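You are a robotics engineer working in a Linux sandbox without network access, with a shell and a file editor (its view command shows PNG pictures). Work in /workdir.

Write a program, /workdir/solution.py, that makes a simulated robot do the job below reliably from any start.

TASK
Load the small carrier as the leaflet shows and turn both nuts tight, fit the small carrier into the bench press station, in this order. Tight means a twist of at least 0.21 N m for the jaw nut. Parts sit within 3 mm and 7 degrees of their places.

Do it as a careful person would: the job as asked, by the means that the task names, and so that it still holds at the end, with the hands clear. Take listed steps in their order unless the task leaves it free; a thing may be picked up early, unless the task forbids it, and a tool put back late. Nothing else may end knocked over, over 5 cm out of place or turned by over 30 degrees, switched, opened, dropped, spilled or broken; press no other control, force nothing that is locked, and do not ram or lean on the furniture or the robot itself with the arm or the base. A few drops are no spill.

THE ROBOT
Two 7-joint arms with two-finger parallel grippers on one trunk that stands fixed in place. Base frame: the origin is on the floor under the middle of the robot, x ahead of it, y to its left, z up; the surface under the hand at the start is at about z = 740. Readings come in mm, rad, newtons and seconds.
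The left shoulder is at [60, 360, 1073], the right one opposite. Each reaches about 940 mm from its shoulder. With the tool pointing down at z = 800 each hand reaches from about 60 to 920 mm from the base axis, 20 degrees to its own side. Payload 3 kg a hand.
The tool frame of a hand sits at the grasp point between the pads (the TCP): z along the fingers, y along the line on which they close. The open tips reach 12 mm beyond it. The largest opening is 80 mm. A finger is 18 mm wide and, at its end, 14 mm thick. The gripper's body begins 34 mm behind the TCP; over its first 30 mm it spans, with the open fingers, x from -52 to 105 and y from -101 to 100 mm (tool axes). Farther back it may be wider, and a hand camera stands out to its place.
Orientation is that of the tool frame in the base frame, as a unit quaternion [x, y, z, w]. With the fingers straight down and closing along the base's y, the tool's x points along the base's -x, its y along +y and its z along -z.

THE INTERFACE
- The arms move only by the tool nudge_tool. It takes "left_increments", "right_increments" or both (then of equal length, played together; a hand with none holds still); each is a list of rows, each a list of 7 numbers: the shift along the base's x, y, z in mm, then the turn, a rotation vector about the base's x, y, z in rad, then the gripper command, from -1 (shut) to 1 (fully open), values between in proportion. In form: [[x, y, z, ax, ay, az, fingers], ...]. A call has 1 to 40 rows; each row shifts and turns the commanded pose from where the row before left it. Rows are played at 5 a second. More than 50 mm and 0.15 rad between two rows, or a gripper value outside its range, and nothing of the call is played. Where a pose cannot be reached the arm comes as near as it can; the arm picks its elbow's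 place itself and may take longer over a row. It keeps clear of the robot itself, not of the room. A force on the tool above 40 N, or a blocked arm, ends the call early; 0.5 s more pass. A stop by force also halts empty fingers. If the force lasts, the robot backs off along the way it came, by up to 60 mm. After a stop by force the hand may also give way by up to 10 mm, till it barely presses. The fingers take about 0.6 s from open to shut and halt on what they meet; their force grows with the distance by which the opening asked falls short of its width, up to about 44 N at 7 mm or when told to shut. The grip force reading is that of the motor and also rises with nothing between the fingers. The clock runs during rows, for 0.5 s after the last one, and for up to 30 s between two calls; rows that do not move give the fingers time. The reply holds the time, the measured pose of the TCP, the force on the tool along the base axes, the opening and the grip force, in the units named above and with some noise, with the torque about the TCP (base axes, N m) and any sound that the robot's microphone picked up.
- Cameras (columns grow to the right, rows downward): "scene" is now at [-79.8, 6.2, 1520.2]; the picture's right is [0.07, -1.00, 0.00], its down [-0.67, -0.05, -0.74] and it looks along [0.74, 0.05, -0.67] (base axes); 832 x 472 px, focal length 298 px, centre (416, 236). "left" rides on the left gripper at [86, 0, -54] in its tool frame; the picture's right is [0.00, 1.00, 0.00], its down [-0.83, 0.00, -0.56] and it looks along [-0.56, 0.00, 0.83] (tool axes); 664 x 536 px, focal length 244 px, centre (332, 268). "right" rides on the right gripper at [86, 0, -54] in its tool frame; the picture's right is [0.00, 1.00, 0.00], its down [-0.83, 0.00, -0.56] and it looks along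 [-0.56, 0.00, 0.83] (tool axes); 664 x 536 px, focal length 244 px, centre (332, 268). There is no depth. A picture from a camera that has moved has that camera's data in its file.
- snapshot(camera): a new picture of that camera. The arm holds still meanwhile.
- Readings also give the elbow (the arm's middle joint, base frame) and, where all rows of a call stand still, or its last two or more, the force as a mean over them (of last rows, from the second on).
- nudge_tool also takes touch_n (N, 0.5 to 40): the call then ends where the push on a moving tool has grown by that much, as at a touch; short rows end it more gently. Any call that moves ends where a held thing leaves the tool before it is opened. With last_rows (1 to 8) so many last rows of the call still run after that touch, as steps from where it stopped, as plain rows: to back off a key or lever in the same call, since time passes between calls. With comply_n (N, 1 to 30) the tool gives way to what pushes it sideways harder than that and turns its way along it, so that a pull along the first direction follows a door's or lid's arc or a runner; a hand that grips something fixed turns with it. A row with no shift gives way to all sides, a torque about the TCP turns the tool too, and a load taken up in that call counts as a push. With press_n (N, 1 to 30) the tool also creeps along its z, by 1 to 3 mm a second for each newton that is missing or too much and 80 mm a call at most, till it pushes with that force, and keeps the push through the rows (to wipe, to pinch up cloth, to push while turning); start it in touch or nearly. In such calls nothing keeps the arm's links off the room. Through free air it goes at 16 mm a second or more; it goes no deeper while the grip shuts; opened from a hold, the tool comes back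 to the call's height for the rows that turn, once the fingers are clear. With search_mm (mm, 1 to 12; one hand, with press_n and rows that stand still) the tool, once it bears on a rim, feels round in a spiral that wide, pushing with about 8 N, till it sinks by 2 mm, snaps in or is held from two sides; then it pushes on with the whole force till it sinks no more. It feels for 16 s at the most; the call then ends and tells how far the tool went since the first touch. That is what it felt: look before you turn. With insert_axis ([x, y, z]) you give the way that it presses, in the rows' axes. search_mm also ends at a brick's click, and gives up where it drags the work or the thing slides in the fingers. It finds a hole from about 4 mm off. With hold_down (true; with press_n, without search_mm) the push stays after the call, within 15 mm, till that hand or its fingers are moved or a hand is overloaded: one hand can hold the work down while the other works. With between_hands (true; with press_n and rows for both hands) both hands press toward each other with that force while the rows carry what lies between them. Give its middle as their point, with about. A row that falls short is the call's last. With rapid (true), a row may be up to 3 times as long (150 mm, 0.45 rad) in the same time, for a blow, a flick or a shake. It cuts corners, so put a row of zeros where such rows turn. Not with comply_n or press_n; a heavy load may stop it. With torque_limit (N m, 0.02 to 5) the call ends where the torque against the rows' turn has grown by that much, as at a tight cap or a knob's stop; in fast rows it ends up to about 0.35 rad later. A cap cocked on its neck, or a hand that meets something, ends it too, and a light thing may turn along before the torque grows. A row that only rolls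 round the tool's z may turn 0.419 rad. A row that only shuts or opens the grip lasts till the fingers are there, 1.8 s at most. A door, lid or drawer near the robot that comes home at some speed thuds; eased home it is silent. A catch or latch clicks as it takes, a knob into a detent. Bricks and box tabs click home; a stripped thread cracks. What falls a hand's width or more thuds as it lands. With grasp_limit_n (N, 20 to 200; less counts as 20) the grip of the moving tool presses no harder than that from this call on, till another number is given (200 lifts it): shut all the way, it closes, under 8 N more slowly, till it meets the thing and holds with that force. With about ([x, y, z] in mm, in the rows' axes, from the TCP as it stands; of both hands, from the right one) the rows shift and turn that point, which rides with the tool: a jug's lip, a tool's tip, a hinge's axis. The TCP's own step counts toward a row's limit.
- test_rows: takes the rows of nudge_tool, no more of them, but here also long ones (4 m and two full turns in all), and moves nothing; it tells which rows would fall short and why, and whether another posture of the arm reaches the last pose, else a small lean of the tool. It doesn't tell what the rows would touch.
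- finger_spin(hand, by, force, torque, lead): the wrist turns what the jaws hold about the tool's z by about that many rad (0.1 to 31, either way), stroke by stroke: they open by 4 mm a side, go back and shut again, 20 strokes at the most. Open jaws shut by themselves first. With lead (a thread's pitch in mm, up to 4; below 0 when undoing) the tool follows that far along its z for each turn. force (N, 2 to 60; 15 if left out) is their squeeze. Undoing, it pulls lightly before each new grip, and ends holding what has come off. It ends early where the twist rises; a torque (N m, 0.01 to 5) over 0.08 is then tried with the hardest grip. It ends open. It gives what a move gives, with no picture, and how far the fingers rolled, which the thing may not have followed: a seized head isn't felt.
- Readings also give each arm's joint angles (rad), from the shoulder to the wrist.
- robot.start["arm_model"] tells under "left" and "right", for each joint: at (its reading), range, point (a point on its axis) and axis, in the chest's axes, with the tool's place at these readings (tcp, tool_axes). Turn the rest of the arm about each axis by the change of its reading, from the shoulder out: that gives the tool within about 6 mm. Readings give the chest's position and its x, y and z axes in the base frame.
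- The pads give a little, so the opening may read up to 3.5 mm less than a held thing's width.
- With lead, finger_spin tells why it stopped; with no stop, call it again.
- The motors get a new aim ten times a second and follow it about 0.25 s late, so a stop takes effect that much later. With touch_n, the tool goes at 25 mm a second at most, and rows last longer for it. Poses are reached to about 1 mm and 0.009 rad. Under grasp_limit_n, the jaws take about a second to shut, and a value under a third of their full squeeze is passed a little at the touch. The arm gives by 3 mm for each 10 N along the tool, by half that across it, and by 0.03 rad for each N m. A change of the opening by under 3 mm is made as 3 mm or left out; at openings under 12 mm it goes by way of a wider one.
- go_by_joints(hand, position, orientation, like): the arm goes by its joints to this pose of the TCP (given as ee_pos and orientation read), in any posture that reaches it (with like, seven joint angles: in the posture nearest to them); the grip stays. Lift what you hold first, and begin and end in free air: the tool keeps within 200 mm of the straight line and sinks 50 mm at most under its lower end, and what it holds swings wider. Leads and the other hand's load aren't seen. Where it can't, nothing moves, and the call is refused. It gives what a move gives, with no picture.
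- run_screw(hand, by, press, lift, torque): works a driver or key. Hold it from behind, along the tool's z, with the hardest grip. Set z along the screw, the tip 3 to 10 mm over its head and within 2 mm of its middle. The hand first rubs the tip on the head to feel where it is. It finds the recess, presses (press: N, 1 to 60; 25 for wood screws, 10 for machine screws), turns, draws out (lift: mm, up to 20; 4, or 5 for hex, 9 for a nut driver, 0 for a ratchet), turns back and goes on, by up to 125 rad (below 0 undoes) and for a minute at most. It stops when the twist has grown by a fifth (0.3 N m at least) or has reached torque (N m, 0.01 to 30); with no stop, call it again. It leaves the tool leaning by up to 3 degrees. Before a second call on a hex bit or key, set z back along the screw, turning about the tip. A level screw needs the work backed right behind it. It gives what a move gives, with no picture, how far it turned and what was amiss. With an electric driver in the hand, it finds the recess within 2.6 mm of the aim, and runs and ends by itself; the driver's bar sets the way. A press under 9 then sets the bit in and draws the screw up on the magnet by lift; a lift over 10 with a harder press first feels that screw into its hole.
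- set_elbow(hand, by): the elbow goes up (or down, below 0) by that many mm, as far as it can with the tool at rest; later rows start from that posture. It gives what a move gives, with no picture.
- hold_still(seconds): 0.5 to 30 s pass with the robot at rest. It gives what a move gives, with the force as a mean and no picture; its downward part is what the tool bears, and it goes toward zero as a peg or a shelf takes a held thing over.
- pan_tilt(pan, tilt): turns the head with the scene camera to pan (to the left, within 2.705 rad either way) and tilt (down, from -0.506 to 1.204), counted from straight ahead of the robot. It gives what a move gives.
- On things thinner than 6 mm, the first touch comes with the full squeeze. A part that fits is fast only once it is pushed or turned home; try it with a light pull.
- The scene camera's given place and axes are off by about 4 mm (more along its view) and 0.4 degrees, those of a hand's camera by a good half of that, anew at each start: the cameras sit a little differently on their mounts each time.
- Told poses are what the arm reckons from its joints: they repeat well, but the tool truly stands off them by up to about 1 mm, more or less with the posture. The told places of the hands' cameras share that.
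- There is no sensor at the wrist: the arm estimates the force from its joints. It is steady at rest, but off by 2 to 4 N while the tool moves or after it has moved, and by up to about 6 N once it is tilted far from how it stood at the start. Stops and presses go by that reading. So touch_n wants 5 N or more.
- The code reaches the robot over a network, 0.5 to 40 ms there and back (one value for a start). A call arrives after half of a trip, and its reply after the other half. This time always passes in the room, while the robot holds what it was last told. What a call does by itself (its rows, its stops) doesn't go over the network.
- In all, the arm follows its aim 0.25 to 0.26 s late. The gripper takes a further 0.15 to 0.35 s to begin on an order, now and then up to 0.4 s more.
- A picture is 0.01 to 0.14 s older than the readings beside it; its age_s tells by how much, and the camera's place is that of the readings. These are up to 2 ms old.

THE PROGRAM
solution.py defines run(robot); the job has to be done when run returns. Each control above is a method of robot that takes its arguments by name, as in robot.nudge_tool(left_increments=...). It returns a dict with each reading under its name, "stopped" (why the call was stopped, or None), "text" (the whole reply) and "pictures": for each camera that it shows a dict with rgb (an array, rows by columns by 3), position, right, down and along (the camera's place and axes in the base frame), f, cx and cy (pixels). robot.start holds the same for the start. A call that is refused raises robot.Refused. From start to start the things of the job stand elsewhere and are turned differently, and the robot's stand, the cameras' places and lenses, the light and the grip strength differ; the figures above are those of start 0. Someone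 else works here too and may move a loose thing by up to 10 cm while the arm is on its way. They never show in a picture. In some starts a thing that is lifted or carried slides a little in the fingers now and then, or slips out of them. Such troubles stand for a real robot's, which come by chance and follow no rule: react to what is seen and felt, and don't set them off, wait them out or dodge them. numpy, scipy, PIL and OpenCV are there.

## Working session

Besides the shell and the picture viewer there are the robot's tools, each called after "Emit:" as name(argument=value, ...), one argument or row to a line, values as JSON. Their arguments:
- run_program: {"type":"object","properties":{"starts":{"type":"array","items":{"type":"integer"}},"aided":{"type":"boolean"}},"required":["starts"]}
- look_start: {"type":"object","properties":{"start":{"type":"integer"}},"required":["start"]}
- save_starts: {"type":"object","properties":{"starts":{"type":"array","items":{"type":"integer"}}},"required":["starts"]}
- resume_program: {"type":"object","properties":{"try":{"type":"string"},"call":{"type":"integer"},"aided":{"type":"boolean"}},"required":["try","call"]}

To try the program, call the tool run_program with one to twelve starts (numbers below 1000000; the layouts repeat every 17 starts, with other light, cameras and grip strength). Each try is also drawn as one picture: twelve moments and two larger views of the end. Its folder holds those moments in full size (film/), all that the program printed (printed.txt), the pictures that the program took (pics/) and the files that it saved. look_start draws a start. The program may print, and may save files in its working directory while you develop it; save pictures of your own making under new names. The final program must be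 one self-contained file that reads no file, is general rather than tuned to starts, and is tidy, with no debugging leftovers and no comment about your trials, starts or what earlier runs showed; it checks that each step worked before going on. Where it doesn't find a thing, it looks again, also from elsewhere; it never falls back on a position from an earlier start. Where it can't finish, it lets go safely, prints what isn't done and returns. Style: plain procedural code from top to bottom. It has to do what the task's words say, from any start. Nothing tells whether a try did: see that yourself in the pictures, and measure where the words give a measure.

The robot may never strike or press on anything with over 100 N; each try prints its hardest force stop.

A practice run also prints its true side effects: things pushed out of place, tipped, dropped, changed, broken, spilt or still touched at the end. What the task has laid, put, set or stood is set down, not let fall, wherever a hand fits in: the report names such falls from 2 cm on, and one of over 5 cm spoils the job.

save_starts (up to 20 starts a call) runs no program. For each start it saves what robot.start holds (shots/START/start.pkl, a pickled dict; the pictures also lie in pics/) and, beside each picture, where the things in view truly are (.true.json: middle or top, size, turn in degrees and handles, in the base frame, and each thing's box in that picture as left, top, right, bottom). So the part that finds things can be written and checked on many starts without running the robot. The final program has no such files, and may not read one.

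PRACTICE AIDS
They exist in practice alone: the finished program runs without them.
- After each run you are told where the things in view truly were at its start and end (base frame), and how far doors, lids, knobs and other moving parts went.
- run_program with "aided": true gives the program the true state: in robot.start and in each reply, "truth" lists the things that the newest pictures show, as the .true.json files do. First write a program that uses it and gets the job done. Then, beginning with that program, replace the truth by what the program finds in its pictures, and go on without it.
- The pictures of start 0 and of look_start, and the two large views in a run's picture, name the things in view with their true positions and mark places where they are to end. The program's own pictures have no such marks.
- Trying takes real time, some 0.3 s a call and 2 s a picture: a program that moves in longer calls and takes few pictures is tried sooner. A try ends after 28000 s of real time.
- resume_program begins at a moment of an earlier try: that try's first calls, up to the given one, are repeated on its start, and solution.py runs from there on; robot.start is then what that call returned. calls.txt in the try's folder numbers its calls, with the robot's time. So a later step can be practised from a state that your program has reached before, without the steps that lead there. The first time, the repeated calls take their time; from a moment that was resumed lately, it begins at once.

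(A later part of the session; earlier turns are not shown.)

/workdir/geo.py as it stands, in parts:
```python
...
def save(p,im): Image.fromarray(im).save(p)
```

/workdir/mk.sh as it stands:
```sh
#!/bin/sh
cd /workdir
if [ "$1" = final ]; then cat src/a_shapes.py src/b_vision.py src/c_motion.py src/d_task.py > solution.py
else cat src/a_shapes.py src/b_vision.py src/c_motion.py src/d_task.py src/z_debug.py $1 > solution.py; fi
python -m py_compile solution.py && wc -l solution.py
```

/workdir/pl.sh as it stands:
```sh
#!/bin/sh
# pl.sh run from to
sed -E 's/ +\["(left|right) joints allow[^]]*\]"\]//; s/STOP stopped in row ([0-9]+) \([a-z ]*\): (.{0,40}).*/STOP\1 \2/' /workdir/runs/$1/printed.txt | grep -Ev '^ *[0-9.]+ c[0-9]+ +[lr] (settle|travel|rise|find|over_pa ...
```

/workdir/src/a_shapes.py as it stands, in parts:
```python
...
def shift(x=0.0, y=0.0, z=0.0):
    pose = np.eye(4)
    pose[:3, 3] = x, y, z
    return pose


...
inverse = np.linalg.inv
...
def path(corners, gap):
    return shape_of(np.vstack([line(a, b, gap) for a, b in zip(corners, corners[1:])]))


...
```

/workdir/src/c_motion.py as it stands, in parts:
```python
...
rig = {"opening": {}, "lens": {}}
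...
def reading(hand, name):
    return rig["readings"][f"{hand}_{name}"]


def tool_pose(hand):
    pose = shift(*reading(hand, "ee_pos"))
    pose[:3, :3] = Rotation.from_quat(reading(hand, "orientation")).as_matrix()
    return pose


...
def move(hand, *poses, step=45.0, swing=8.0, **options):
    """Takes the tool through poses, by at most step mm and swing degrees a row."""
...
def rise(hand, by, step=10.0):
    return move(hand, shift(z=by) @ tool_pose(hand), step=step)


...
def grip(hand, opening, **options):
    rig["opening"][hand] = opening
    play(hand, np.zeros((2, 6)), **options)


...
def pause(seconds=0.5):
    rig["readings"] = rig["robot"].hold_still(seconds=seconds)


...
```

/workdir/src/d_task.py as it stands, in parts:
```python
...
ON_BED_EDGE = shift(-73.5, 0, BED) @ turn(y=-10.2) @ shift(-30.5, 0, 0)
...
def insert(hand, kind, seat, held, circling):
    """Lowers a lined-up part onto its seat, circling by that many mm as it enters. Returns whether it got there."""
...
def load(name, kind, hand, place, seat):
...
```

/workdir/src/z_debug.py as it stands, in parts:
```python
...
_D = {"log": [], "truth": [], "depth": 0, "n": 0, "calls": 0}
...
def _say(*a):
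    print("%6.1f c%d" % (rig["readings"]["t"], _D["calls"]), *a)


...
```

```bash
cd /workdir && ls runs/018_start25 runs/018_start25/pics | tail -20; ./pl.sh 018_start25 | grep -v "#" | awk '{print}' | sed -n 1,400p | grep -E "STOP|==|left the|slid" | cut -c1-170 | head -90
```

```text
509_right.json
509_right.png
517_right.json
517_right.png
520_right.json
520_right.png
528_right.json
528_right.png
536_right.json
536_right.png
540_left.json
540_left.png
553_left.json
553_left.png
554_left.json
554_left.png
555_right.json
555_right.png
556_scene.json
556_scene.png
  18.0 c13 == bring_to_work_place
  36.8 c27 == load left dowel dowel
  57.0 c41    l insert {'touch_n': 7} [639.3 122.3 766.9] F [1.1, 1.3, 0.2] Tz 0.13 w 10.9 27.2 STOP  the force on the tool changed by as much as  
  60.7 c45 == load right dowel dowel
  82.9 c59    l insert {'touch_n': 7} [639.8  58.  774.3] F [0.7, 0.1, 0.0] Tz 0.01 w 10.9 26.8 STOP  the force on the tool changed by as much as  
  89.9 c64 == load nylon pad pad
 112.5 c78    l insert {'touch_n': 7} [640.3  95.1 771.9] F [0.5, -0.5, 1.3] Tz 0.08 w 51.3 26.2 STOP  the force on the tool changed by as much as  
 116.9 c83 == load far side plate side plate
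 140.7 c101 == load near side plate side plate
 161.8 c115    l insert {'touch_n': 7} [595.9  90.8 785.8] F [1.6, 0.4, -0.2] Tz 0.18 w 4.8 26.6 STOP  the force on the tool changed by as much as  
 165.2 c119 == load finned head head
 195.7 c138 == load clamp jaw jaw
 200.6 c141 == draw_closer right
 218.5 c151 == draw_closer right
 251.8 c173 == load left nut nut
 272.6 c187    r insert {'touch_n': 7} [639.9 154.9 846.1] F [1.0, 0.9, 2.6] Tz 0.03 w 29.2 27.3 STOP  the force on the tool changed by as much as  
 276.3 c191 == load right nut nut
 296.6 c205    r insert {'touch_n': 7} [639.5  23.6 847.4] F [1.9, 0.9, 2.0] Tz -0.01 w 29.2 27.3 STOP  the force on the tool changed by as much as  
 300.2 c209 == tighten_nuts
 304.8 c210 == bring_to_work_place
 314.4 c216 == run_down left nut
 399.7 c262 == run_down right nut
 479.7 c309 == tighten right nut
 496.4 c316 == tighten left nut
 523.0 c326 == tighten right nut
 544.7 c336    r tighten {'torque_limit': 0.28} [638.9  23.9 838.9] F [2.1, 3.0, 2.1] Tz -0.05 w 28.6 27.1 STOP  the torque grew by the amount asked; the com 
 550.3 c343 == tighten left nut
 567.5 c353    r tighten {'torque_limit': 0.28} [640.1 155.9 839.3] F [0.1, 2.0, 2.3] Tz 0.05 w 28.9 26.8 STOP  the torque grew by the amount asked; the com 
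 573.4 c360 == tighten right nut
 585.5 c369    r tighten {'torque_limit': 0.28} [639.5  24.4 838.8] F [1.6, 2.5, 2.3] Tz 0.13 w 28.6 26.9 STOP  the torque grew by the amount asked; the com 
 591.2 c376 == tighten left nut
 602.4 c385    r tighten {'torque_limit': 0.28} [639.9 156.1 839.7] F [0.2, 2.2, 2.5] Tz -0.08 w 28.6 26.9 STOP  the torque grew by the amount asked; the com 
 608.1 c392 == tighten right nut
 619.0 c402    r tighten {'torque_limit': 0.28} [638.5  23.7 839.5] F [0.4, 2.4, 2.9] Tz 0.04 w 28.6 27.1 STOP  the torque grew by the amount asked; the com 
 632.0 c413 == load left guide guide
 653.2 c427    r insert {'touch_n': 7} [639.8 107.4 842.4] F [0.7, 0.9, 2.1] Tz -0.02 w 11.2 27.6 STOP  the force on the tool changed by as much as  
 656.8 c431 == load right guide guide
 680.9 c449 == load left drift drift
 704.1 c467 == load right drift drift
 727.1 c485 == fit_into_press
 731.9 c486 == carry_to_press
 740.0 c491    l carry_to_press {'touch_n': 6} [639.   90.2 826. ] F [-0.4, 0.4, -0.1] Tz 0.06 w 52.0 0.0 STOP  the force on the tool changed by as much as  
 750.0 c495    l carry_to_press {} [840.1  89.8 859.6] F [1.1, 0.5, 0.5] Tz 0.09 w 0.0 21.2 STOP  the held thing left the tool; the commanded  
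 751.8 c496    l carry_to_press {'touch_n': 12} [840.2  89.9 854.4] F [0.7, 0.8, 0.5] Tz 0.01 w 0.0 20.8 STOP  the force on the tool changed by as much as  
```

View /workdir/runs/018_start25/film.png

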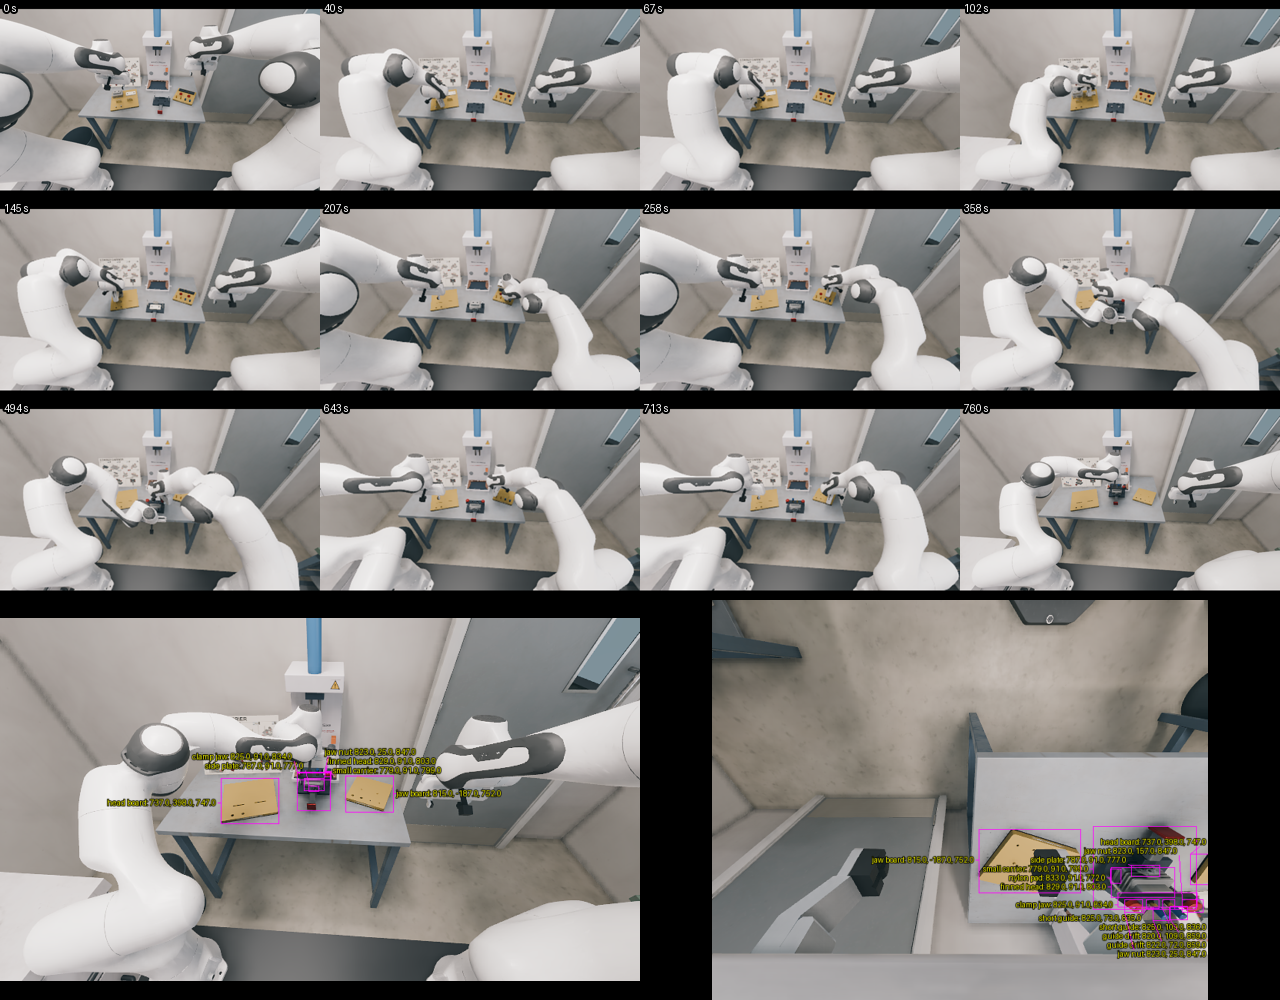

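```bash
cd /workdir && ./pl.sh 018_start25 300 413 | grep -v "follow_carrier" | cut -c1-150; ./pl.sh 018_start25 484 600
```

```text
 466.4 c301   #301 around_nut nut (639.1 24.3 825.9 y-0.6 t0.0) share 0.94 | true-est [-0.1 -0.3] z [826.0, 841.0] yaw -57.0 tilt 0
 469.3 c303    r run_down {} [638.9  24.1 841. ] F [1.5, 1.8, 1.3] Tz 0.01 w 28.6 27.5  
 472.6 c304    r run_down {} [639.   24.  840.2] F [-0.6, 0.8, 4.8] Tz -0.02 w 28.6 26.9  
 474.0 c305    r run_down {} [638.9  24.1 839. ] F [0.0, 1.2, 1.9] Tz -0.03 w 48.6 0.2  
 478.3 c308   #308 around_nut nut (639.0 24.4 825.1 y-0.6 t0.0) share 0.94 | true-est [-0.  -0.4] z [825.0, 840.0] yaw 3.0 tilt 0
 479.7 c309 == tighten right nut
 481.4 c312   #312 around_nut nut (639.0 24.2 825.1 y-0.6 t0.0) share 0.89 | true-est [-0.  -0.2] z [825.0, 840.0] yaw 3.0 tilt 0
 484.7 c314    r tighten {} [639.   24.2 839.8] F [0.4, -0.9, 3.5] Tz -0.09 w 28.6 26.5  
 494.4 c315    r tighten {'torque_limit': 0.28} [638.9  24.3 839. ] F [1.2, 2.4, 0.6] Tz -0.07 w 28.6 26.8  
 496.4 c316    r tighten {} [638.8  24.3 839.8] F [0.4, 0.8, 1.7] Tz -0.03 w 47.6 0.1  
 496.4 c316 == tighten left nut
 509.2 c321    r around_nut {'touch_n': 8} [640.4 156.3 840.1] F [0.0, 1.0, 1.5] Tz 0.17 w 47.6 0.0  
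 510.2 c323   #323 around_nut nut (640.0 156.6 825.2 y-0.6 t0.0) share 0.87 | true-est [-0.  -0.6] z [825.0, 840.0] yaw -1.0 tilt 0
 512.7 c324    r tighten {} [640.1 156.5 839.9] F [-0.5, 0.4, 1.5] Tz 0.13 w 29.2 27.0  
 521.2 c325    r tighten {'torque_limit': 0.28} [639.9 156.5 839.1] F [-2.3, -0.7, 2.2] Tz 0.07 w 29.2 26.9  
 523.0 c326    r tighten {} [639.9 156.9 840.1] F [1.2, 1.1, 1.4] Tz 0.09 w 47.9 0.0  
 523.0 c326 == tighten right nut
 535.2 c331    r around_nut {'touch_n': 8} [638.7  24.9 840. ] F [1.4, 0.7, 1.9] Tz 0.03 w 47.9 0.1  
 536.2 c333   #333 around_nut nut (639.1 24.4 824.1 y-0.5 t0.0) share 0.93 | true-est [-0.1 -0.4] z [824.0, 839.0] yaw 83.0 tilt 0
 539.4 c335    r tighten {} [638.8  24.2 839.3] F [0.4, 2.0, 1.4] Tz -0.02 w 29.2 27.1  
 544.7 c336    r tighten {'torque_limit': 0.28} [638.9  23.9 838.9] F [2.1, 3.0, 2.1] Tz -0.05 w 28.6 27.1 STOP  the torque grew by the amount asked; 
 545.4 c337    r tighten {} [638.8  23.9 838.9] F [0.5, 1.3, 1.9] Tz 0.32 w 28.6 27.1  
 546.1 c338    r tighten {} [638.8  24.  838.9] F [2.0, 2.3, 1.3] Tz 0.4 w 28.6 27.1  
 546.8 c339    r tighten {} [638.7  23.9 838.9] F [2.3, 2.6, 1.2] Tz 0.44 w 28.6 27.1  
 547.5 c340    r tighten {} [638.7  23.9 838.9] F [2.7, 1.8, 0.2] Tz 0.3 w 28.6 26.7  
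 548.3 c341    r tighten {} [638.7  24.  838.9] F [2.4, 0.7, 0.8] Tz 0.37 w 28.6 27.6  
 549.0 c342    r tighten {} [638.6  24.  838.9] F [1.3, 0.6, 0.9] Tz 0.35 w 28.6 27.4  
 550.3 c343    r tighten {} [638.7  23.9 838.9] F [1.8, 0.6, 0.1] Tz 0.04 w 47.6 0.1  
 550.3 c343 == tighten left nut
 559.8 c348    r around_nut {'touch_n': 8} [640.1 155.7 839.5] F [0.1, 1.1, 1.8] Tz 0.09 w 47.6 0.1  
 560.8 c350   #350 around_nut nut (640.1 156.1 824.0 y-0.5 t0.0) share 0.88 | true-est [-0.1 -0.1] z [824.0, 839.0] yaw 80.0 tilt 0
 563.5 c352    r tighten {} [640.1 156.7 839.6] F [0.6, 0.7, 1.9] Tz 0.05 w 28.9 27.5  
 567.5 c353    r tighten {'torque_limit': 0.28} [640.1 155.9 839.3] F [0.1, 2.0, 2.3] Tz 0.05 w 28.9 26.8 STOP  the torque grew by the amount asked; t
 568.2 c354    r tighten {} [640.1 155.8 839.3] F [1.4, 1.6, 1.0] Tz 0.32 w 28.9 26.9  
 569.0 c355    r tighten {} [640.1 155.8 839.3] F [1.3, 1.8, 2.5] Tz 0.3 w 28.9 27.0  
 569.7 c356    r tighten {} [640.1 155.7 839.3] F [1.0, 1.7, 1.6] Tz 0.28 w 29.2 26.8  
 570.4 c357    r tighten {} [640.1 155.7 839.3] F [0.5, 2.8, 0.8] Tz 0.21 w 29.2 27.4  
 571.1 c358    r tighten {} [640.  155.7 839.3] F [0.8, 2.0, 2.6] Tz 0.19 w 29.2 27.1  
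 571.8 c359    r tighten {} [639.9 155.8 839.3] F [0.6, 2.4, 2.0] Tz 0.16 w 28.9 26.5  
 573.4 c360    r tighten {} [641.  155.8 839.2] F [0.2, 1.3, 2.0] Tz 0.07 w 47.9 0.1  
 573.4 c360 == tighten right nut
 581.3 c365    r around_nut {'touch_n': 8} [639.2  23.9 838.8] F [1.1, 2.4, 2.2] Tz 0.04 w 47.9 0.1  
 582.3 c367   #367 around_nut nut (639.0 24.3 823.6 y-0.5 t0.0) share 0.94 | true-est [-0.  -0.3] z [824.0, 839.0] yaw -69.0 tilt 0
 584.3 c368    r tighten {} [638.9  24.2 838.9] F [0.6, 3.5, 2.7] Tz 0.02 w 29.2 27.0  
 585.5 c369    r tighten {'torque_limit': 0.28} [639.5  24.4 838.8] F [1.6, 2.5, 2.3] Tz 0.13 w 28.6 26.9 STOP  the torque grew by the amount asked; t
 586.3 c370    r tighten {} [639.4  24.3 838.8] F [0.3, 2.7, 2.3] Tz 0.33 w 28.9 26.8  
 587.0 c371    r tighten {} [639.4  24.2 838.8] F [0.3, 1.7, 2.5] Tz 0.22 w 29.2 27.4  
 587.7 c372    r tighten {} [639.5  24.2 838.8] F [2.1, 1.1, 1.3] Tz 0.21 w 29.2 27.3  
 588.4 c373    r tighten {} [639.5  24.2 838.8] F [0.9, 2.5, 1.4] Tz 0.11 w 29.2 27.6  
 589.1 c374    r tighten {} [639.5  24.2 838.8] F [1.2, 0.8, 1.4] Tz 0.18 w 28.9 26.6  
 589.9 c375    r tighten {} [639.5  24.1 838.8] F [2.1, 2.8, 1.8] Tz 0.15 w 28.6 26.9  
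 591.2 c376    r tighten {} [639.5  24.1 838.8] F [1.4, 2.4, 1.8] Tz 0.08 w 47.6 0.0  
 591.2 c376 == tighten left nut
 597.9 c381    r around_nut {'touch_n': 8} [639.9 156.  839.7] F [1.6, 0.2, 0.8] Tz -0.02 w 47.6 0.1  
 598.9 c383   #383 around_nut nut (640.0 156.2 823.8 y-0.6 t0.0) share 0.86 | true-est [-0.  -0.2] z [824.0, 839.0] yaw -24.0 tilt 0
 601.4 c384    r tighten {} [639.8 156.1 839.8] F [0.7, -0.5, 2.0] Tz 0.02 w 28.6 26.9  
 602.4 c385    r tighten {'torque_limit': 0.28} [639.9 156.1 839.7] F [0.2, 2.2, 2.5] Tz -0.08 w 28.6 26.9 STOP  the torque grew by the amount asked; 
 603.1 c386    r tighten {} [639.9 156.  839.7] F [0.5, 1.2, 1.5] Tz 0.26 w 28.6 26.1  
 603.9 c387    r tighten {} [639.9 156.  839.7] F [1.1, 1.8, 2.1] Tz 0.34 w 28.6 25.9  
 604.6 c388    r tighten {} [640.  156.  839.7] F [1.2, 0.8, 0.8] Tz 0.24 w 28.6 26.3  
 605.3 c389    r tighten {} [640.  155.9 839.7] F [1.8, 0.7, 0.8] Tz 0.4 w 28.6 26.5  
 606.0 c390    r tighten {} [640.  155.9 839.7] F [1.3, 1.4, 1.7] Tz 0.27 w 28.9 26.6  
 606.7 c391    r tighten {} [640.  155.9 839.7] F [1.1, 1.8, 1.4] Tz 0.2 w 29.2 27.3  
 608.1 c392    r tighten {} [640.  155.9 839.7] F [1.2, 1.6, 1.4] Tz -0.07 w 47.9 0.0  
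 608.1 c392 == tighten right nut
 614.2 c397    r around_nut {'touch_n': 8} [638.8  24.7 838.2] F [0.8, 1.1, 3.2] Tz 0.07 w 47.9 0.1  
 615.2 c399   #399 around_nut nut (638.7 24.0 823.5 y-0.6 t0.0) share 0.94 | true-est [ 0.3 -0. ] z [824.0, 839.0] yaw -69.0 tilt 0
 617.9 c401    r tighten {} [638.5  23.8 839.5] F [0.4, 0.7, 3.3] Tz 0.0 w 29.2 27.0  
 619.0 c402    r tighten {'torque_limit': 0.28} [638.5  23.7 839.5] F [0.4, 2.4, 2.9] Tz 0.04 w 28.6 27.1 STOP  the torque grew by the amount asked; t
 619.7 c403    r tighten {} [638.4  23.7 839.5] F [-0.6, 1.3, 1.3] Tz 0.37 w 28.6 27.1  
 620.5 c404    r tighten {} [638.3  23.7 839.4] F [0.3, 0.9, 0.5] Tz 0.26 w 29.2 26.9  
 621.2 c405    r tighten {} [638.3  23.7 839.4] F [1.7, 1.7, 1.6] Tz 0.23 w 29.2 26.3  
 621.9 c406    r tighten {} [638.3  23.7 839.4] F [1.4, 1.2, 0.6] Tz 0.21 w 29.2 26.8  
 622.6 c407    r tighten {} [638.3  23.7 839.4] F [1.4, 2.4, 0.5] Tz 0.08 w 29.2 26.6  
 623.3 c408    r tighten {} [638.2  23.6 839.4] F [1.3, 2.1, 0.7] Tz 0.09 w 28.9 27.0  
 624.6 c409    r tighten {} [638.2  23.6 839.4] F [1.4, 2.2, 0.7] Tz 0.02 w 47.6 0.0  
 627.3 c411    l tighten_nuts {} [488.7  91.  767.5] F [0.4, 0.4, -0.1] Tz 0.07 w 59.8 0.0  
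 632.0 c413 == load left guide guide
Traceback (most recent call last):
  File "solution.py", line 1034, in outer
    return inner(*a, **k)
  File "solution.py", line 931, in fit_into_press
    seen_at_press()
    ~~~~~~~~~~~~~^^
  File "solution.py", line 900, in seen_at_press
    raise RuntimeError("the carrier can't be seen clearly")
RuntimeError: the carrier can't be seen clearly
 727.1 c485   #485 follow_carrier stack (639.4 89.0 739.3 y-0.8 t0.1) share 0.83 | true-est [0.1 0.3] z [740.0, 838.0] yaw -1.0 tilt 0
 727.1 c485   #485 seated drift (639.8 70.7 826.7 y179.2 t0.7) share 0.93 | true-est [-0.8  0.3] z [827.0, 860.0] yaw -1.0 tilt 0
 727.1 c485 == fit_into_press
 731.9 c486 == carry_to_press
 736.2 c489   #489 follow_carrier stack (638.8 89.7 740.1 y-0.6 t0.4) share 0.78 | true-est [0.5 0.1] z [740.0, 838.0] yaw -1.0 tilt 0
 740.0 c491    l carry_to_press {'touch_n': 6} [639.   90.2 826. ] F [-0.4, 0.4, -0.1] Tz 0.06 w 52.0 0.0 STOP  the force on the tool changed by as much as  
 742.1 c493    l carry_to_press {} [639.3  90.1 827.6] F [0.4, 0.1, -0.7] Tz 0.03 w 35.7 27.4  
 750.0 c495    l carry_to_press {} [840.1  89.8 859.6] F [1.1, 0.5, 0.5] Tz 0.09 w 0.0 21.2 STOP  the held thing left the tool; the commanded  
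 751.8 c496    l carry_to_press {'touch_n': 12} [840.2  89.9 854.4] F [0.7, 0.8, 0.5] Tz 0.01 w 0.0 20.8 STOP  the force on the tool changed by as much as  
 753.3 c497    l carry_to_press {} [840.8  90.4 856.1] F [2.4, 0.8, 3.1] Tz 0.07 w 52.0 0.0  
 758.8 c501   #501 seen_at_press stack (839.9 89.8 763.3 y3.7 t10.9) share 0.32 | true-est [-3.1  4.3] z [738.0, 860.0] yaw 0.0 tilt 7
Traceback (most recent call last):
  File "solution.py", line 1034, in outer
    return inner(*a, **k)
  File "solution.py", line 931, in fit_into_press
    seen_at_press()
    ~~~~~~~~~~~~~^^
  File "solution.py", line 900, in seen_at_press
    raise RuntimeError("the carrier can't be seen clearly")
RuntimeError: the carrier can't be seen clearly
```

View /workdir/runs/018_start25/pics/553_left.png

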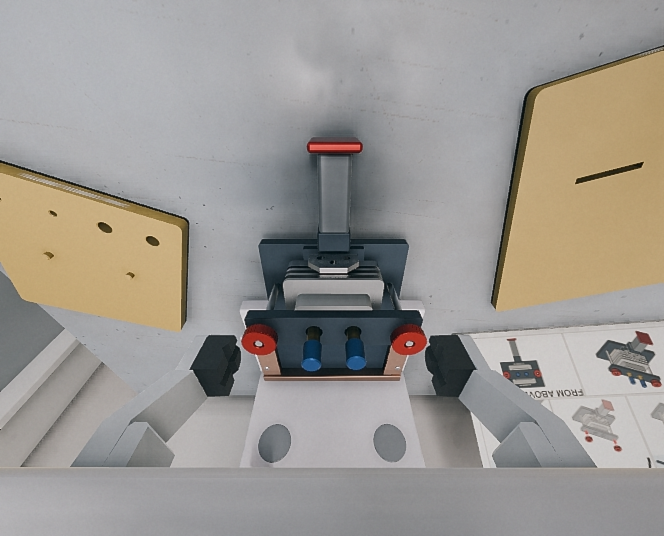

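```bash
cd /workdir && sed -n 60,76p runs/018_start20/calls.txt | cut -c1-200; cat > res.py <<'EOF'
#!/usr/bin/env python3
"""res.py RUN CALL codefile : build a dev solution that resumes with the state stored at or before CALL"""
import sys, pickle, base64, subprocess
run, call, code = sys.argv[1], int(sys.argv[2]), open(sys.argv[3]).read()
log, states = pickle.load(open(f"/workdir/runs/{run}/log.pkl", "rb"))
k = max(c for c in states if c <= call)
name, a, bench, loaded, lens, opening = states[k][:6]
print("state at", k, name, [x for x in a if isinstance(x, str)], "loaded", list(loaded), opening)
blob = base64.b64encode(pickle.dumps((bench, loaded, lens, opening))).decode()
body = "\n".join("    " + l for l in code.split("\n"))
open("/workdir/src/_res.py", "w").write(f'''

def _run(robot):
    import base64
    b, l, lens, opening = _pk.loads(base64.b64decode("{blob}"))
    bench.update(b); loaded.update(l); rig["lens"].update(lens)
    rig.update(robot=robot, readings=robot.start, opening=opening)
    _D["calls"] = {call}
{body}
''')
subprocess.run(["./mk.sh", "src/_res.py"], cwd="/workdir")
EOF
chmod +x res.py
cat > x1.py <<'EOF'
hand = "left"
rig["opening"][hand] = 70
def rep(tag):
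    pause(0.5)
    o = robot.snapshot(camera=hand)
    t = [t for t in o["truth"] if t["name"] == "nylon pad"]
    _say(tag, reading(hand, "ee_pos"), reading(hand, "grip_width"), reading(hand, "gripper_force"), t and (t[0]["centre"], t[0]["foot_top_z"], t[0]["tilt"]))
grip(hand, 0)
rep("gripped")
for k in range(8):
    rise(hand, 12 if k < 4 else 25, step=10)
    rep("up")
EOF
./res.py 018_start20 68 x1.py
```

```text
60 83.6 s nudge_tool
61 84.9 s nudge_tool
62 85.9 s hold_still
63 85.9 s snapshot
64 92.8 s nudge_tool
65 93.8 s hold_still
66 93.8 s snapshot
67 95.0 s nudge_tool
68 96.6 s nudge_tool
69 98.4 s nudge_tool
70 99.5 s nudge_tool
71 100.8 s nudge_tool
72 100.8 s snapshot
73 100.8 s snapshot
74 100.8 s snapshot
1081 solution.py
state at 63 load ['nylon pad', 'pad', 'left'] loaded ['left dowel', 'right dowel'] {'left': 22, 'right': 80}
```

Emit:
resume_program(
  try="018_start20",
  call=68,
  aided=true,
)

```text
start 20: the program ran to its end; ended at 116 s after 27 calls; force stops 0; side effects: none; picture: runs/019_start20/film.png
truly, at the start (base frame, mm): small carrier middle [668.0, 92.0, 789.0], turned -86.0 degrees; carrier dowel middle [648.0, 437.0, 757.0], turned -98.0 degrees; side plate middle [705.0, 405.0, 767.0], turned -98.0 degrees; carrier dowel middle [642.0, 393.0, 757.0], turned -98.0 degrees; side plate middle [691.0, 305.0, 767.0], turned -98.0 degrees; nylon pad middle [794.0, 280.0, 758.0], turned -98.0 degrees; finned head middle [810.0, 402.0, 781.0], turned -98.0 degrees; clamp jaw middle [743.0, -135.0, 763.0], turned -98.0 degrees; short guide middle [626.0, -52.0, 764.0], turned -98.0 degrees; guide drift middle [614.0, -139.0, 761.0], turned -98.0 degrees; short guide middle [620.0, -95.0, 764.0],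 turned -98.0 degrees; guide drift middle [608.0, -182.0, 761.0], turned -98.0 degrees; jaw nut middle [682.0, -86.0, 765.0], turned -98.0 degrees; jaw nut middle [671.0, -165.0, 765.0], turned -98.0 degrees; bench press station top [910.0, 90.0, 770.0], turned -90.0 degrees; head board middle [743.0, 349.0, 747.0], turned -98.0 degrees
truly, at the end (base frame, mm): small carrier middle [592.0, 89.0, 789.0], turned -90.0 degrees; carrier dowel middle [642.0, 57.0, 756.0], turned -90.0 degrees; side plate middle [705.0, 405.0, 767.0], turned -98.0 degrees; carrier dowel middle [642.0, 121.0, 756.0], turned -90.0 degrees; side plate middle [691.0, 305.0, 767.0], turned -98.0 degrees; nylon pad middle [794.0, 280.0, 758.0], turned -97.0 degrees; finned head middle [810.0, 402.0, 781.0], turned -98.0 degrees; clamp jaw middle [743.0, -135.0, 763.0], turned -98.0 degrees; short guide middle [626.0, -52.0, 764.0], turned -98.0 degrees; guide drift middle [614.0, -139.0, 761.0], turned -98.0 degrees; short guide middle [620.0, -95.0, 764.0], turned -98.0 degrees; guide drift middle [608.0, -182.0, 761.0], turned -98.0 degrees; jaw nut middle [682.0, -86.0, 765.0], turned -98.0 degrees; jaw nut middle [671.0, -165.0, 765.0], turned -98.0 degrees; bench press station top [910.0, 90.0, 770.0], turned -90.0 degrees; head board middle [743.0, 349.0, 747.0], turned -98.0 degrees
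  98.4 c69    l _run {} [794.9 283.9 767.7] F [1.7, 0.2, -0.7] Tz -0.29 w 51.0 42.5  
  99.4 c71 gripped [794.9, 283.9, 767.7] 51.0 43.0 ([794.0, 280.0, 758.0], [754.0, 762.0], 0)
 101.4 c74 up [794.8, 283.8, 780.0] 51.0 42.9 ([794.0, 280.0, 770.0], [766.0, 774.0], 0)
 103.3 c77 up [794.8, 283.6, 791.1] 51.0 43.1 ([794.0, 280.0, 781.0], [777.0, 785.0], 0)
 105.3 c80 up [794.7, 283.9, 803.8] 51.0 42.4 ([794.0, 280.0, 794.0], [790.0, 798.0], 0)
 106.3 c81    l rise {} [794.6 283.8 815.3] F [1.0, 1.0, -1.5] Tz -0.03 w 41.1 0.0 STOP  the held thing left the tool; the commanded  
 107.3 c83 up [794.7, 283.8, 815.4] 0.0 24.7 ([794.0, 280.0, 758.0], [754.0, 762.0], 0)
 109.5 c86 up [794.3, 283.3, 840.3] 0.0 24.6 ([794.0, 280.0, 758.0], [754.0, 762.0], 0)
 111.6 c89 up [794.7, 283.6, 864.7] 0.0 24.2 ([794.0, 280.0, 758.0], [754.0, 762.0], 0)
 113.8 c92 up [794.3, 283.9, 889.8] 0.0 25.1 ([794.0, 280.0, 758.0], [754.0, 762.0], 0)
 115.9 c95 up [794.5, 284.1, 914.6] 0.0 24.2 ([794.0, 280.0, 758.0], [754.0, 762.0], 0)
 115.9 c95 RETURNED
```

```bash
cd /workdir && cat > x2.py <<'EOF'
hand = "left"
rig["opening"][hand] = 0
def rep(tag):
    o = robot.snapshot(camera=hand)
    t = [t for t in o["truth"] if t["name"] == "clamp jaw"]
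    _say(tag, reading(hand, "ee_pos"), reading(hand, "ft_force"), reading(hand, "ft_torque"), reading(hand, "grip_width"), reading(hand, "gripper_force"), t and (t[0]["centre"], t[0]["foot_top_z"], t[0]["tilt"]))
rep("gripped")
grasp = inverse(bench["carrier"]) @ tool_pose("left")
rest = bench["press"] @ ON_BED_EDGE
rise("left", 15, step=3)
rep("up")
for k in range(3):
    pause(2); rep("wait")
for x in (-300, -280, -260, -240):
    move("left", bench["press"] @ shift(x, 0, 15) @ grasp, step=8, swing=1.5)
    rep("go")
move("left", shift(-60, 0, 7) @ rest @ grasp, step=8, swing=1.5)
rep("tilted")
for k in range(3):
    pause(2); rep("wait")
for x in (-40, -20, 0):
    move("left", shift(x, 0, 7) @ rest @ grasp, step=8, swing=1.5)
    rep("go")
EOF
./res.py 018_start25 493 x2.py
```

```text
1092 solution.py
state at 486 carry_to_press [] loaded ['left dowel', 'right dowel', 'nylon pad', 'far side plate', 'near side plate', 'finned head', 'clamp jaw', 'left nut', 'right nut', 'left guide', 'right guide', 'left drift', 'right drift'] {'left': 80, 'right': 80}
```

Emit:
resume_program(
  try="018_start25",
  call=493,
  aided=true,
)

```text
start 25: the program ran to its end; ended at 770 s after 31 calls; force stops 0; side effects: sc jaw is still touched; picture: runs/020_start25/film.png
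truly, at the start (base frame, mm): small carrier middle [677.0, 41.0, 789.0], turned -93.0 degrees; carrier dowel middle [615.0, 440.0, 757.0], turned -73.0 degrees; side plate middle [679.0, 433.0, 767.0], turned -73.0 degrees; carrier dowel middle [628.0, 396.0, 757.0], turned -73.0 degrees; side plate middle [708.0, 337.0, 767.0], turned -73.0 degrees; nylon pad middle [812.0, 356.0, 758.0], turned -73.0 degrees; finned head middle [776.0, 475.0, 781.0], turned -73.0 degrees; clamp jaw middle [873.0, -210.0, 763.0], turned -112.0 degrees; short guide middle [779.0, -102.0, 764.0], turned -112.0 degrees; guide drift middle [746.0, -183.0, 761.0], turned -112.0 degrees; short guide middle [762.0, -142.0, 764.0], turned -112.0 degrees; guide drift middle [730.0, -224.0, 761.0], turned -112.0 degrees; jaw nut middle [825.0, -148.0, 765.0], turned -112.0 degrees; jaw nut middle [795.0, -222.0, 765.0], turned -112.0 degrees; bench press station top [910.0, 90.0, 770.0], turned -90.0 degrees; jaw board middle [815.0, -187.0, 752.0], turned -112.0 degrees
truly, at the end (base frame, mm): small carrier middle [799.0, 92.0, 808.0], turned -89.0 degrees; side plate middle [809.0, 94.0, 786.0], turned -89.0 degrees; side plate middle [894.0, 94.0, 803.0], turned -89.0 degrees; nylon pad middle [854.0, 94.0, 785.0], turned -90.0 degrees; finned head middle [849.0, 92.0, 815.0], turned -89.0 degrees; clamp jaw middle [843.0, 90.0, 847.0], turned -89.0 degrees; short guide middle [842.0, 108.0, 849.0], turned -89.0 degrees; guide drift middle [837.0, 106.0, 872.0], turned -90.0 degrees; short guide middle [842.0, 72.0, 847.0], turned -90.0 degrees; guide drift middle [837.0, 70.0, 869.0], turned -89.0 degrees; jaw nut middle [841.0, 24.0, 855.0], turned -158.0 degrees; jaw nut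 middle [839.0, 156.0, 863.0], turned -128.0 degrees; jaw board middle [815.0, -187.0, 752.0], turned -112.0 degrees; head board middle [737.0, 398.0, 747.0], turned -73.0 degrees
 742.1 c494 gripped [639.2, 90.3, 827.4] [0.4, 0.1, -0.7] [-0.09, 0.06, 0.03] 35.7 26.7 ([640.0, 89.0, 819.0], [814.0, 824.0], 0)
 743.8 c496 up [639.4, 90.3, 842.5] [1.5, 0.4, -18.7] [-0.02, -0.18, 0.04] 36.0 26.9 ([640.0, 89.0, 833.0], [824.0, 841.0], 3)
 746.4 c498 wait [638.8, 90.6, 842.3] [1.0, 0.0, -17.8] [0.03, -0.2, -0.05] 36.0 26.7 ([639.0, 90.0, 832.0], [823.0, 842.0], 4)
 748.9 c500 wait [638.8, 90.5, 842.3] [1.0, 0.0, -17.8] [0.02, -0.2, -0.05] 36.0 27.2 ([639.0, 89.0, 832.0], [823.0, 842.0], 4)
 751.4 c502 wait [638.8, 90.6, 842.3] [1.1, 0.0, -17.8] [0.01, -0.2, -0.05] 36.0 27.1 ([639.0, 89.0, 832.0], [823.0, 842.0], 4)
 752.7 c504 go [660.1, 90.6, 842.0] [0.2, 0.9, -17.7] [-0.09, -0.08, 0.21] 36.0 26.8 ([660.0, 90.0, 832.0], [822.0, 842.0], 4)
 753.9 c506 go [679.1, 91.3, 841.9] [0.2, 2.3, -17.8] [-0.26, -0.14, 0.18] 36.0 27.6 ([680.0, 90.0, 832.0], [821.0, 842.0], 4)
 755.1 c508 go [699.6, 91.0, 841.7] [-0.4, -0.3, -18.5] [-0.07, -0.16, 0.05] 36.0 27.2 ([700.0, 90.0, 832.0], [821.0, 843.0], 5)
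 756.3 c510 go [719.4, 91.0, 841.7] [0.4, 0.5, -18.3] [-0.13, -0.06, -0.04] 36.0 27.1 ([720.0, 90.0, 831.0], [820.0, 843.0], 5)
 758.6 c512 tilted [780.5, 90.9, 858.3] [0.8, 0.2, -18.8] [-0.21, 0.08, 0.02] 35.7 26.3 ([783.0, 90.0, 847.0], [834.0, 861.0], 11)
 761.1 c514 wait [780.4, 91.2, 858.4] [0.2, 0.1, -18.6] [-0.17, 0.12, -0.02] 35.7 27.2 ([783.0, 90.0, 847.0], [834.0, 861.0], 11)
 763.6 c516 wait [780.4, 91.2, 858.4] [0.2, 0.2, -18.6] [-0.18, 0.11, -0.02] 35.7 26.8 ([783.0, 90.0, 847.0], [834.0, 861.0], 11)
 766.1 c518 wait [780.4, 91.2, 858.4] [0.2, 0.1, -18.6] [-0.17, 0.11, -0.02] 35.7 27.4 ([783.0, 90.0, 847.0], [833.0, 861.0], 11)
 767.4 c520 go [800.5, 90.4, 857.0] [0.0, -0.2, -18.0] [0.04, 0.06, -0.06] 35.7 27.2 ([803.0, 90.0, 846.0], [832.0, 860.0], 11)
 769.3 c522 go [821.2, 91.2, 858.2] [0.8, 0.9, -17.4] [-0.22, 0.24, -0.13] 35.7 26.9 ([823.0, 90.0, 847.0], [833.0, 861.0], 12)
 770.5 c524 go [840.4, 90.9, 857.8] [0.1, -0.1, -17.9] [-0.19, 0.16, -0.02] 35.7 27.2 ([843.0, 90.0, 847.0], [833.0, 860.0], 11)
 770.5 c524 RETURNED
```

```bash
cd /workdir && cat off2.py; cat > t8.py <<'EOF'
import sys, pickle, numpy as np, glob
sys.path.insert(0,'.')
exec(open('src/a_shapes.py').read())
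TN = {"dowel": "carrier dowel", "side plate": "side plate", "pad": "nylon pad", "head": "finned head", "jaw": "clamp jaw","guide": "short guide", "drift": "guide drift", "nut": "jaw nut"}
G = {"dowel":24,"pad":13.5,"side plate":43,"head":50,"jaw":13,"nut":15,"guide":43,"drift":31}
for run in sorted(sum([glob.glob('runs/'+a+'*') for a in sys.argv[1:]],[])):
    try: d = pickle.load(open(run+'/log.pkl','rb'))
    except Exception: continue
    log = d[0] if isinstance(d, tuple) else d
    out=[]; last=None
    for e in log:
        if e['by']=='seen_in_hand' and e['call']!=last:
            last=e['call']
            tool=e['view']['tool']
            L=[t for t in e['truth'] if t['name']==TN[e['kind']]]
            if not L: continue
            t=min(L,key=lambda t:np.linalg.norm(np.array(t['centre'])-tool[:3,3]))
            out.append("%s:%+.0f/t%d"%(e['kind'][:3], tool[2,3]-t['foot_top_z'][0]-G[e['kind']], t['tilt']))
    print(run[5:], ' '.join(out))
EOF
python t8.py 017 018
```

```text
from off import *
exec(open('src/c_motion.py').read()+open('src/d_task.py').read())
TN = {"dowel": "carrier dowel", "side plate": "side plate", "pad": "nylon pad", "head": "finned head", "jaw": "clamp jaw","guide": "short guide", "drift": "guide drift", "nut": "jaw nut","stack":"small carrier"}
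def entries(run):
    L=pickle.load(open(f'runs/{run}/log.pkl','rb'))[0]
    F=sorted(glob.glob(f'runs/{run}/pics/*.png'),key=lambda f:int(f.split('/')[-1].split('_')[0]));C=[int(l.split()[0]) for l in open(f'runs/{run}/calls.txt') if 'snapshot' in l];F=[f for f in F if '/000_' not in f];N=dict(zip(C[::-1],F[::-1]))
    for e in L: e['file']=N.get(e['call']);e['run']=run
    return L
def viewof(e):
    h='left' if 'left' in e['file'] else 'right';e['hand']=h
    v=dict(e['view'],rgb=np.array(Image.open(e['file']).convert('RGB')).astype(np.float32))
    v['solids']=placed(finger_solids(e['r'][h+'_grip_width']),v['tool'])['solids']
    loaded.clear();loaded.update(e['loaded']);bench.clear();bench.update(e['bench'])
    if e['by'] in('over_part','find_part'): v=behind(v,(SHAPES[BOARDS[h]],bench[BOARDS[h]]))
    elif e['kind'] in PARTS and e['by']!='around_nut': v=behind(v,(stack(),bench['carrier']))
    return v
def trueof(e):
    L=[t for t in e['truth'] if t['name']==TN[e['kind']]]
    return min(L,key=lambda t:np.linalg.norm(t['centre'][:2]-e['pose'][:2,3]))
017_start1 dow:-0/t0 dow:-0/t0 pad:-1/t1 sid:+1/t1 sid:+0/t0 hea:+0/t0 jaw:+1/t0 nut:+0/t1 nut:+0/t0
017_start2 dow:+0/t0 dow:+0/t1 pad:-0/t0 sid:-0/t0 sid:-1/t0 hea:+0/t1 jaw:-0/t0 nut:+0/t1 nut:+0/t0
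017_start8 dow:+0/t1 dow:+0/t1 pad:+1/t1 sid:+0/t0 sid:+1/t0 hea:+0/t0 jaw:+1/t2 jaw:+9/t6 jaw:+8/t5 jaw:+8/t5
018_start18 dow:+0/t0 dow:-1/t1
018_start20 dow:+0/t1 dow:+1/t0
018_start25 dow:-0/t0 dow:-0/t1 pad:+0/t0 sid:-0/t0 sid:-1/t0 hea:+0/t0 jaw:+2/t1 nut:-1/t1 nut:+1/t1 gui:-0/t1 gui:-1/t0 dri:-0/t1 dri:+1/t0
018_start32 dow:-0/t1 dow:-0/t1 pad:+1/t0 sid:-0/t1 sid:+0/t0 hea:+0/t0 jaw:+2/t1 nut:-0/t0 nut:-0/t0
```

```bash
cd /workdir && ls runs/018_start18/pics | tail -4; ls runs/018_start32/pics | tail -4; python - <<'EOF'
from PIL import Image
import glob
a=sorted(glob.glob('/workdir/runs/018_start18/pics/*left.png'))[-1]
b=sorted(glob.glob('/workdir/runs/018_start18/pics/*scene.png'))[-1]
A=Image.open(a);B=Image.open(b)
im=Image.new('RGB',(A.width+B.width,536));im.paste(A,(0,0));im.paste(B,(A.width,0));im.save('/workdir/pics/a.png')
EOF
```

```text
088_right.json
088_right.png
089_scene.json
089_scene.png
474_right.json
474_right.png
475_scene.json
475_scene.png
```

View /workdir/pics/a.png

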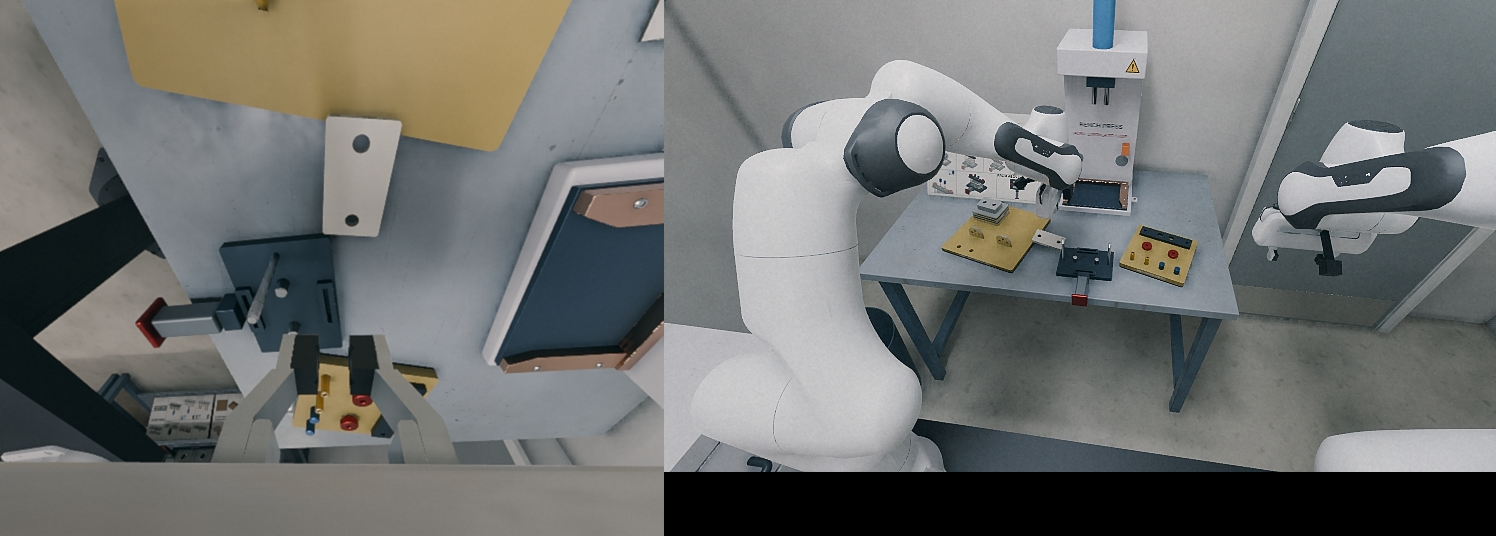

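```bash
cd /workdir && cat > x3.py <<'EOF'
hand = "right"
def rep(tag):
    pause(0.5)
    o = robot.snapshot(camera=hand)
    p = np.array(reading(hand, "ee_pos"))
    t = sorted([t for t in o["truth"] if t["name"] == "short guide"], key=lambda t: np.linalg.norm(np.array(t["centre"]) - p))
    _say(tag, reading(hand, "ee_pos"), reading(hand, "grip_width"), reading(hand, "gripper_force"), t and (t[0]["centre"], t[0]["foot_top_z"], t[0]["tilt"]))
rig["opening"][hand] = 28
rise(hand, -17, step=5)
grip(hand, 0)
rep("gripped")
for k in range(10):
    rise(hand, 8, step=10)
    rep("up")
for k in range(6):
    move(hand, shift(y=30 if k % 2 == 0 else -30) @ tool_pose(hand))
    rep("side")
EOF
./res.py 018_start32 422 x3.py
```

```text
1086 solution.py
state at 417 load ['left guide', 'guide', 'right'] loaded ['left dowel', 'right dowel', 'nylon pad', 'far side plate', 'near side plate', 'finned head', 'clamp jaw', 'left nut', 'right nut'] {'left': 80, 'right': 48}
```

Emit:
resume_program(
  try="018_start32",
  call=422,
  aided=true,
)

```text
start 32: the program ran to its end; ended at 662 s after 52 calls; force stops 0; side effects: sc guide0 is still touched; picture: runs/021_start32/film.png
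truly, at the start (base frame, mm): small carrier middle [707.0, 98.0, 789.0], turned -102.0 degrees; carrier dowel middle [664.0, 510.0, 757.0], turned -115.0 degrees; side plate middle [707.0, 462.0, 767.0], turned -115.0 degrees; carrier dowel middle [645.0, 470.0, 757.0], turned -115.0 degrees; side plate middle [665.0, 372.0, 767.0], turned -115.0 degrees; nylon pad middle [755.0, 316.0, 758.0], turned -115.0 degrees; finned head middle [808.0, 428.0, 781.0], turned -115.0 degrees; clamp jaw middle [868.0, -174.0, 763.0], turned -99.0 degrees; short guide middle [752.0, -90.0, 764.0], turned -99.0 degrees; guide drift middle [739.0, -177.0, 761.0], turned -99.0 degrees; short guide middle [746.0, -134.0, 764.0], turned -99.0 degrees; guide drift middle [733.0, -221.0, 761.0], turned -99.0 degrees; jaw nut middle [808.0, -125.0, 765.0], turned -99.0 degrees; jaw nut middle [796.0, -204.0, 765.0], turned -99.0 degrees; bench press station top [910.0, 90.0, 770.0], turned -90.0 degrees
truly, at the end (base frame, mm): small carrier middle [593.0, 90.0, 789.0], turned -90.0 degrees; carrier dowel middle [643.0, 58.0, 756.0], turned -111.0 degrees; side plate middle [599.0, 90.0, 766.0], turned -90.0 degrees; carrier dowel middle [643.0, 122.0, 756.0], turned -89.0 degrees; side plate middle [686.0, 90.0, 766.0], turned -90.0 degrees; nylon pad middle [643.0, 90.0, 756.0], turned -90.0 degrees; finned head middle [643.0, 90.0, 787.0], turned -90.0 degrees; clamp jaw middle [643.0, 91.0, 819.0], turned -90.0 degrees; short guide middle [753.0, -90.0, 840.0], turned -99.0 degrees; guide drift middle [739.0, -177.0, 761.0], turned -99.0 degrees; short guide middle [746.0, -134.0, 764.0], turned -99.0 degrees; guide drift middle [732.0, -221.0, 761.0], turned -99.0 degrees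; jaw nut middle [643.0, 24.0, 831.0], turned 171.0 degrees; jaw nut middle [642.0, 156.0, 831.0], turned -107.0 degrees; bench press station top [910.0, 90.0, 770.0], turned -90.0 degrees; jaw board middle [807.0, -165.0, 752.0], turned -99.0 degrees
 631.2 c424    r _run {} [752.6 -90.  771.2] F [-0.3, 0.9, 0.6] Tz -0.1 w 11.5 37.4  
 632.2 c426 gripped [752.6, -90.0, 771.2] 11.5 37.3 ([753.0, -90.0, 764.0], [744.0, 784.0], 0)
 634.1 c429 up [752.7, -90.0, 778.7] 11.5 36.9 ([753.0, -90.0, 772.0], [752.0, 792.0], 0)
 635.9 c432 up [752.8, -89.9, 786.4] 11.5 36.4 ([753.0, -90.0, 776.0], [756.0, 796.0], 0)
 637.7 c435 up [752.6, -89.8, 794.3] 11.5 36.7 ([753.0, -90.0, 784.0], [764.0, 804.0], 0)
 639.5 c438 up [752.2, -89.9, 802.3] 11.5 36.9 ([753.0, -90.0, 792.0], [772.0, 812.0], 0)
 641.3 c441 up [752.3, -89.7, 810.6] 11.5 37.0 ([753.0, -90.0, 800.0], [780.0, 820.0], 0)
 643.1 c444 up [752.3, -89.9, 818.7] 11.5 36.8 ([753.0, -90.0, 808.0], [788.0, 828.0], 0)
 645.0 c447 up [752.4, -89.6, 826.4] 11.5 37.1 ([753.0, -90.0, 816.0], [796.0, 836.0], 0)
 646.9 c450 up [752.5, -89.6, 834.5] 11.5 36.9 ([753.0, -90.0, 824.0], [804.0, 844.0], 0)
 648.7 c453 up [752.2, -89.8, 842.5] 11.5 37.2 ([753.0, -90.0, 832.0], [812.0, 852.0], 0)
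 650.5 c456 up [752.7, -89.7, 850.0] 11.5 37.0 ([753.0, -90.0, 840.0], [820.0, 860.0], 0)
 652.5 c459 side [753.0, -59.9, 851.0] 11.5 37.4 ([753.0, -60.0, 841.0], [821.0, 861.0], 0)
 654.4 c462 side [753.3, -89.8, 850.3] 11.5 36.9 ([753.0, -90.0, 840.0], [820.0, 860.0], 0)
 656.2 c465 side [752.8, -60.0, 850.8] 11.5 37.2 ([753.0, -60.0, 841.0], [821.0, 861.0], 0)
 658.1 c468 side [752.7, -89.5, 849.9] 11.5 37.0 ([753.0, -90.0, 840.0], [820.0, 860.0], 0)
 659.9 c471 side [753.1, -59.4, 850.5] 11.5 36.6 ([753.0, -60.0, 840.0], [820.0, 860.0], 0)
 661.9 c474 side [752.6, -89.9, 850.4] 11.5 36.5 ([753.0, -90.0, 840.0], [820.0, 860.0], 0)
 661.9 c474 RETURNED
```

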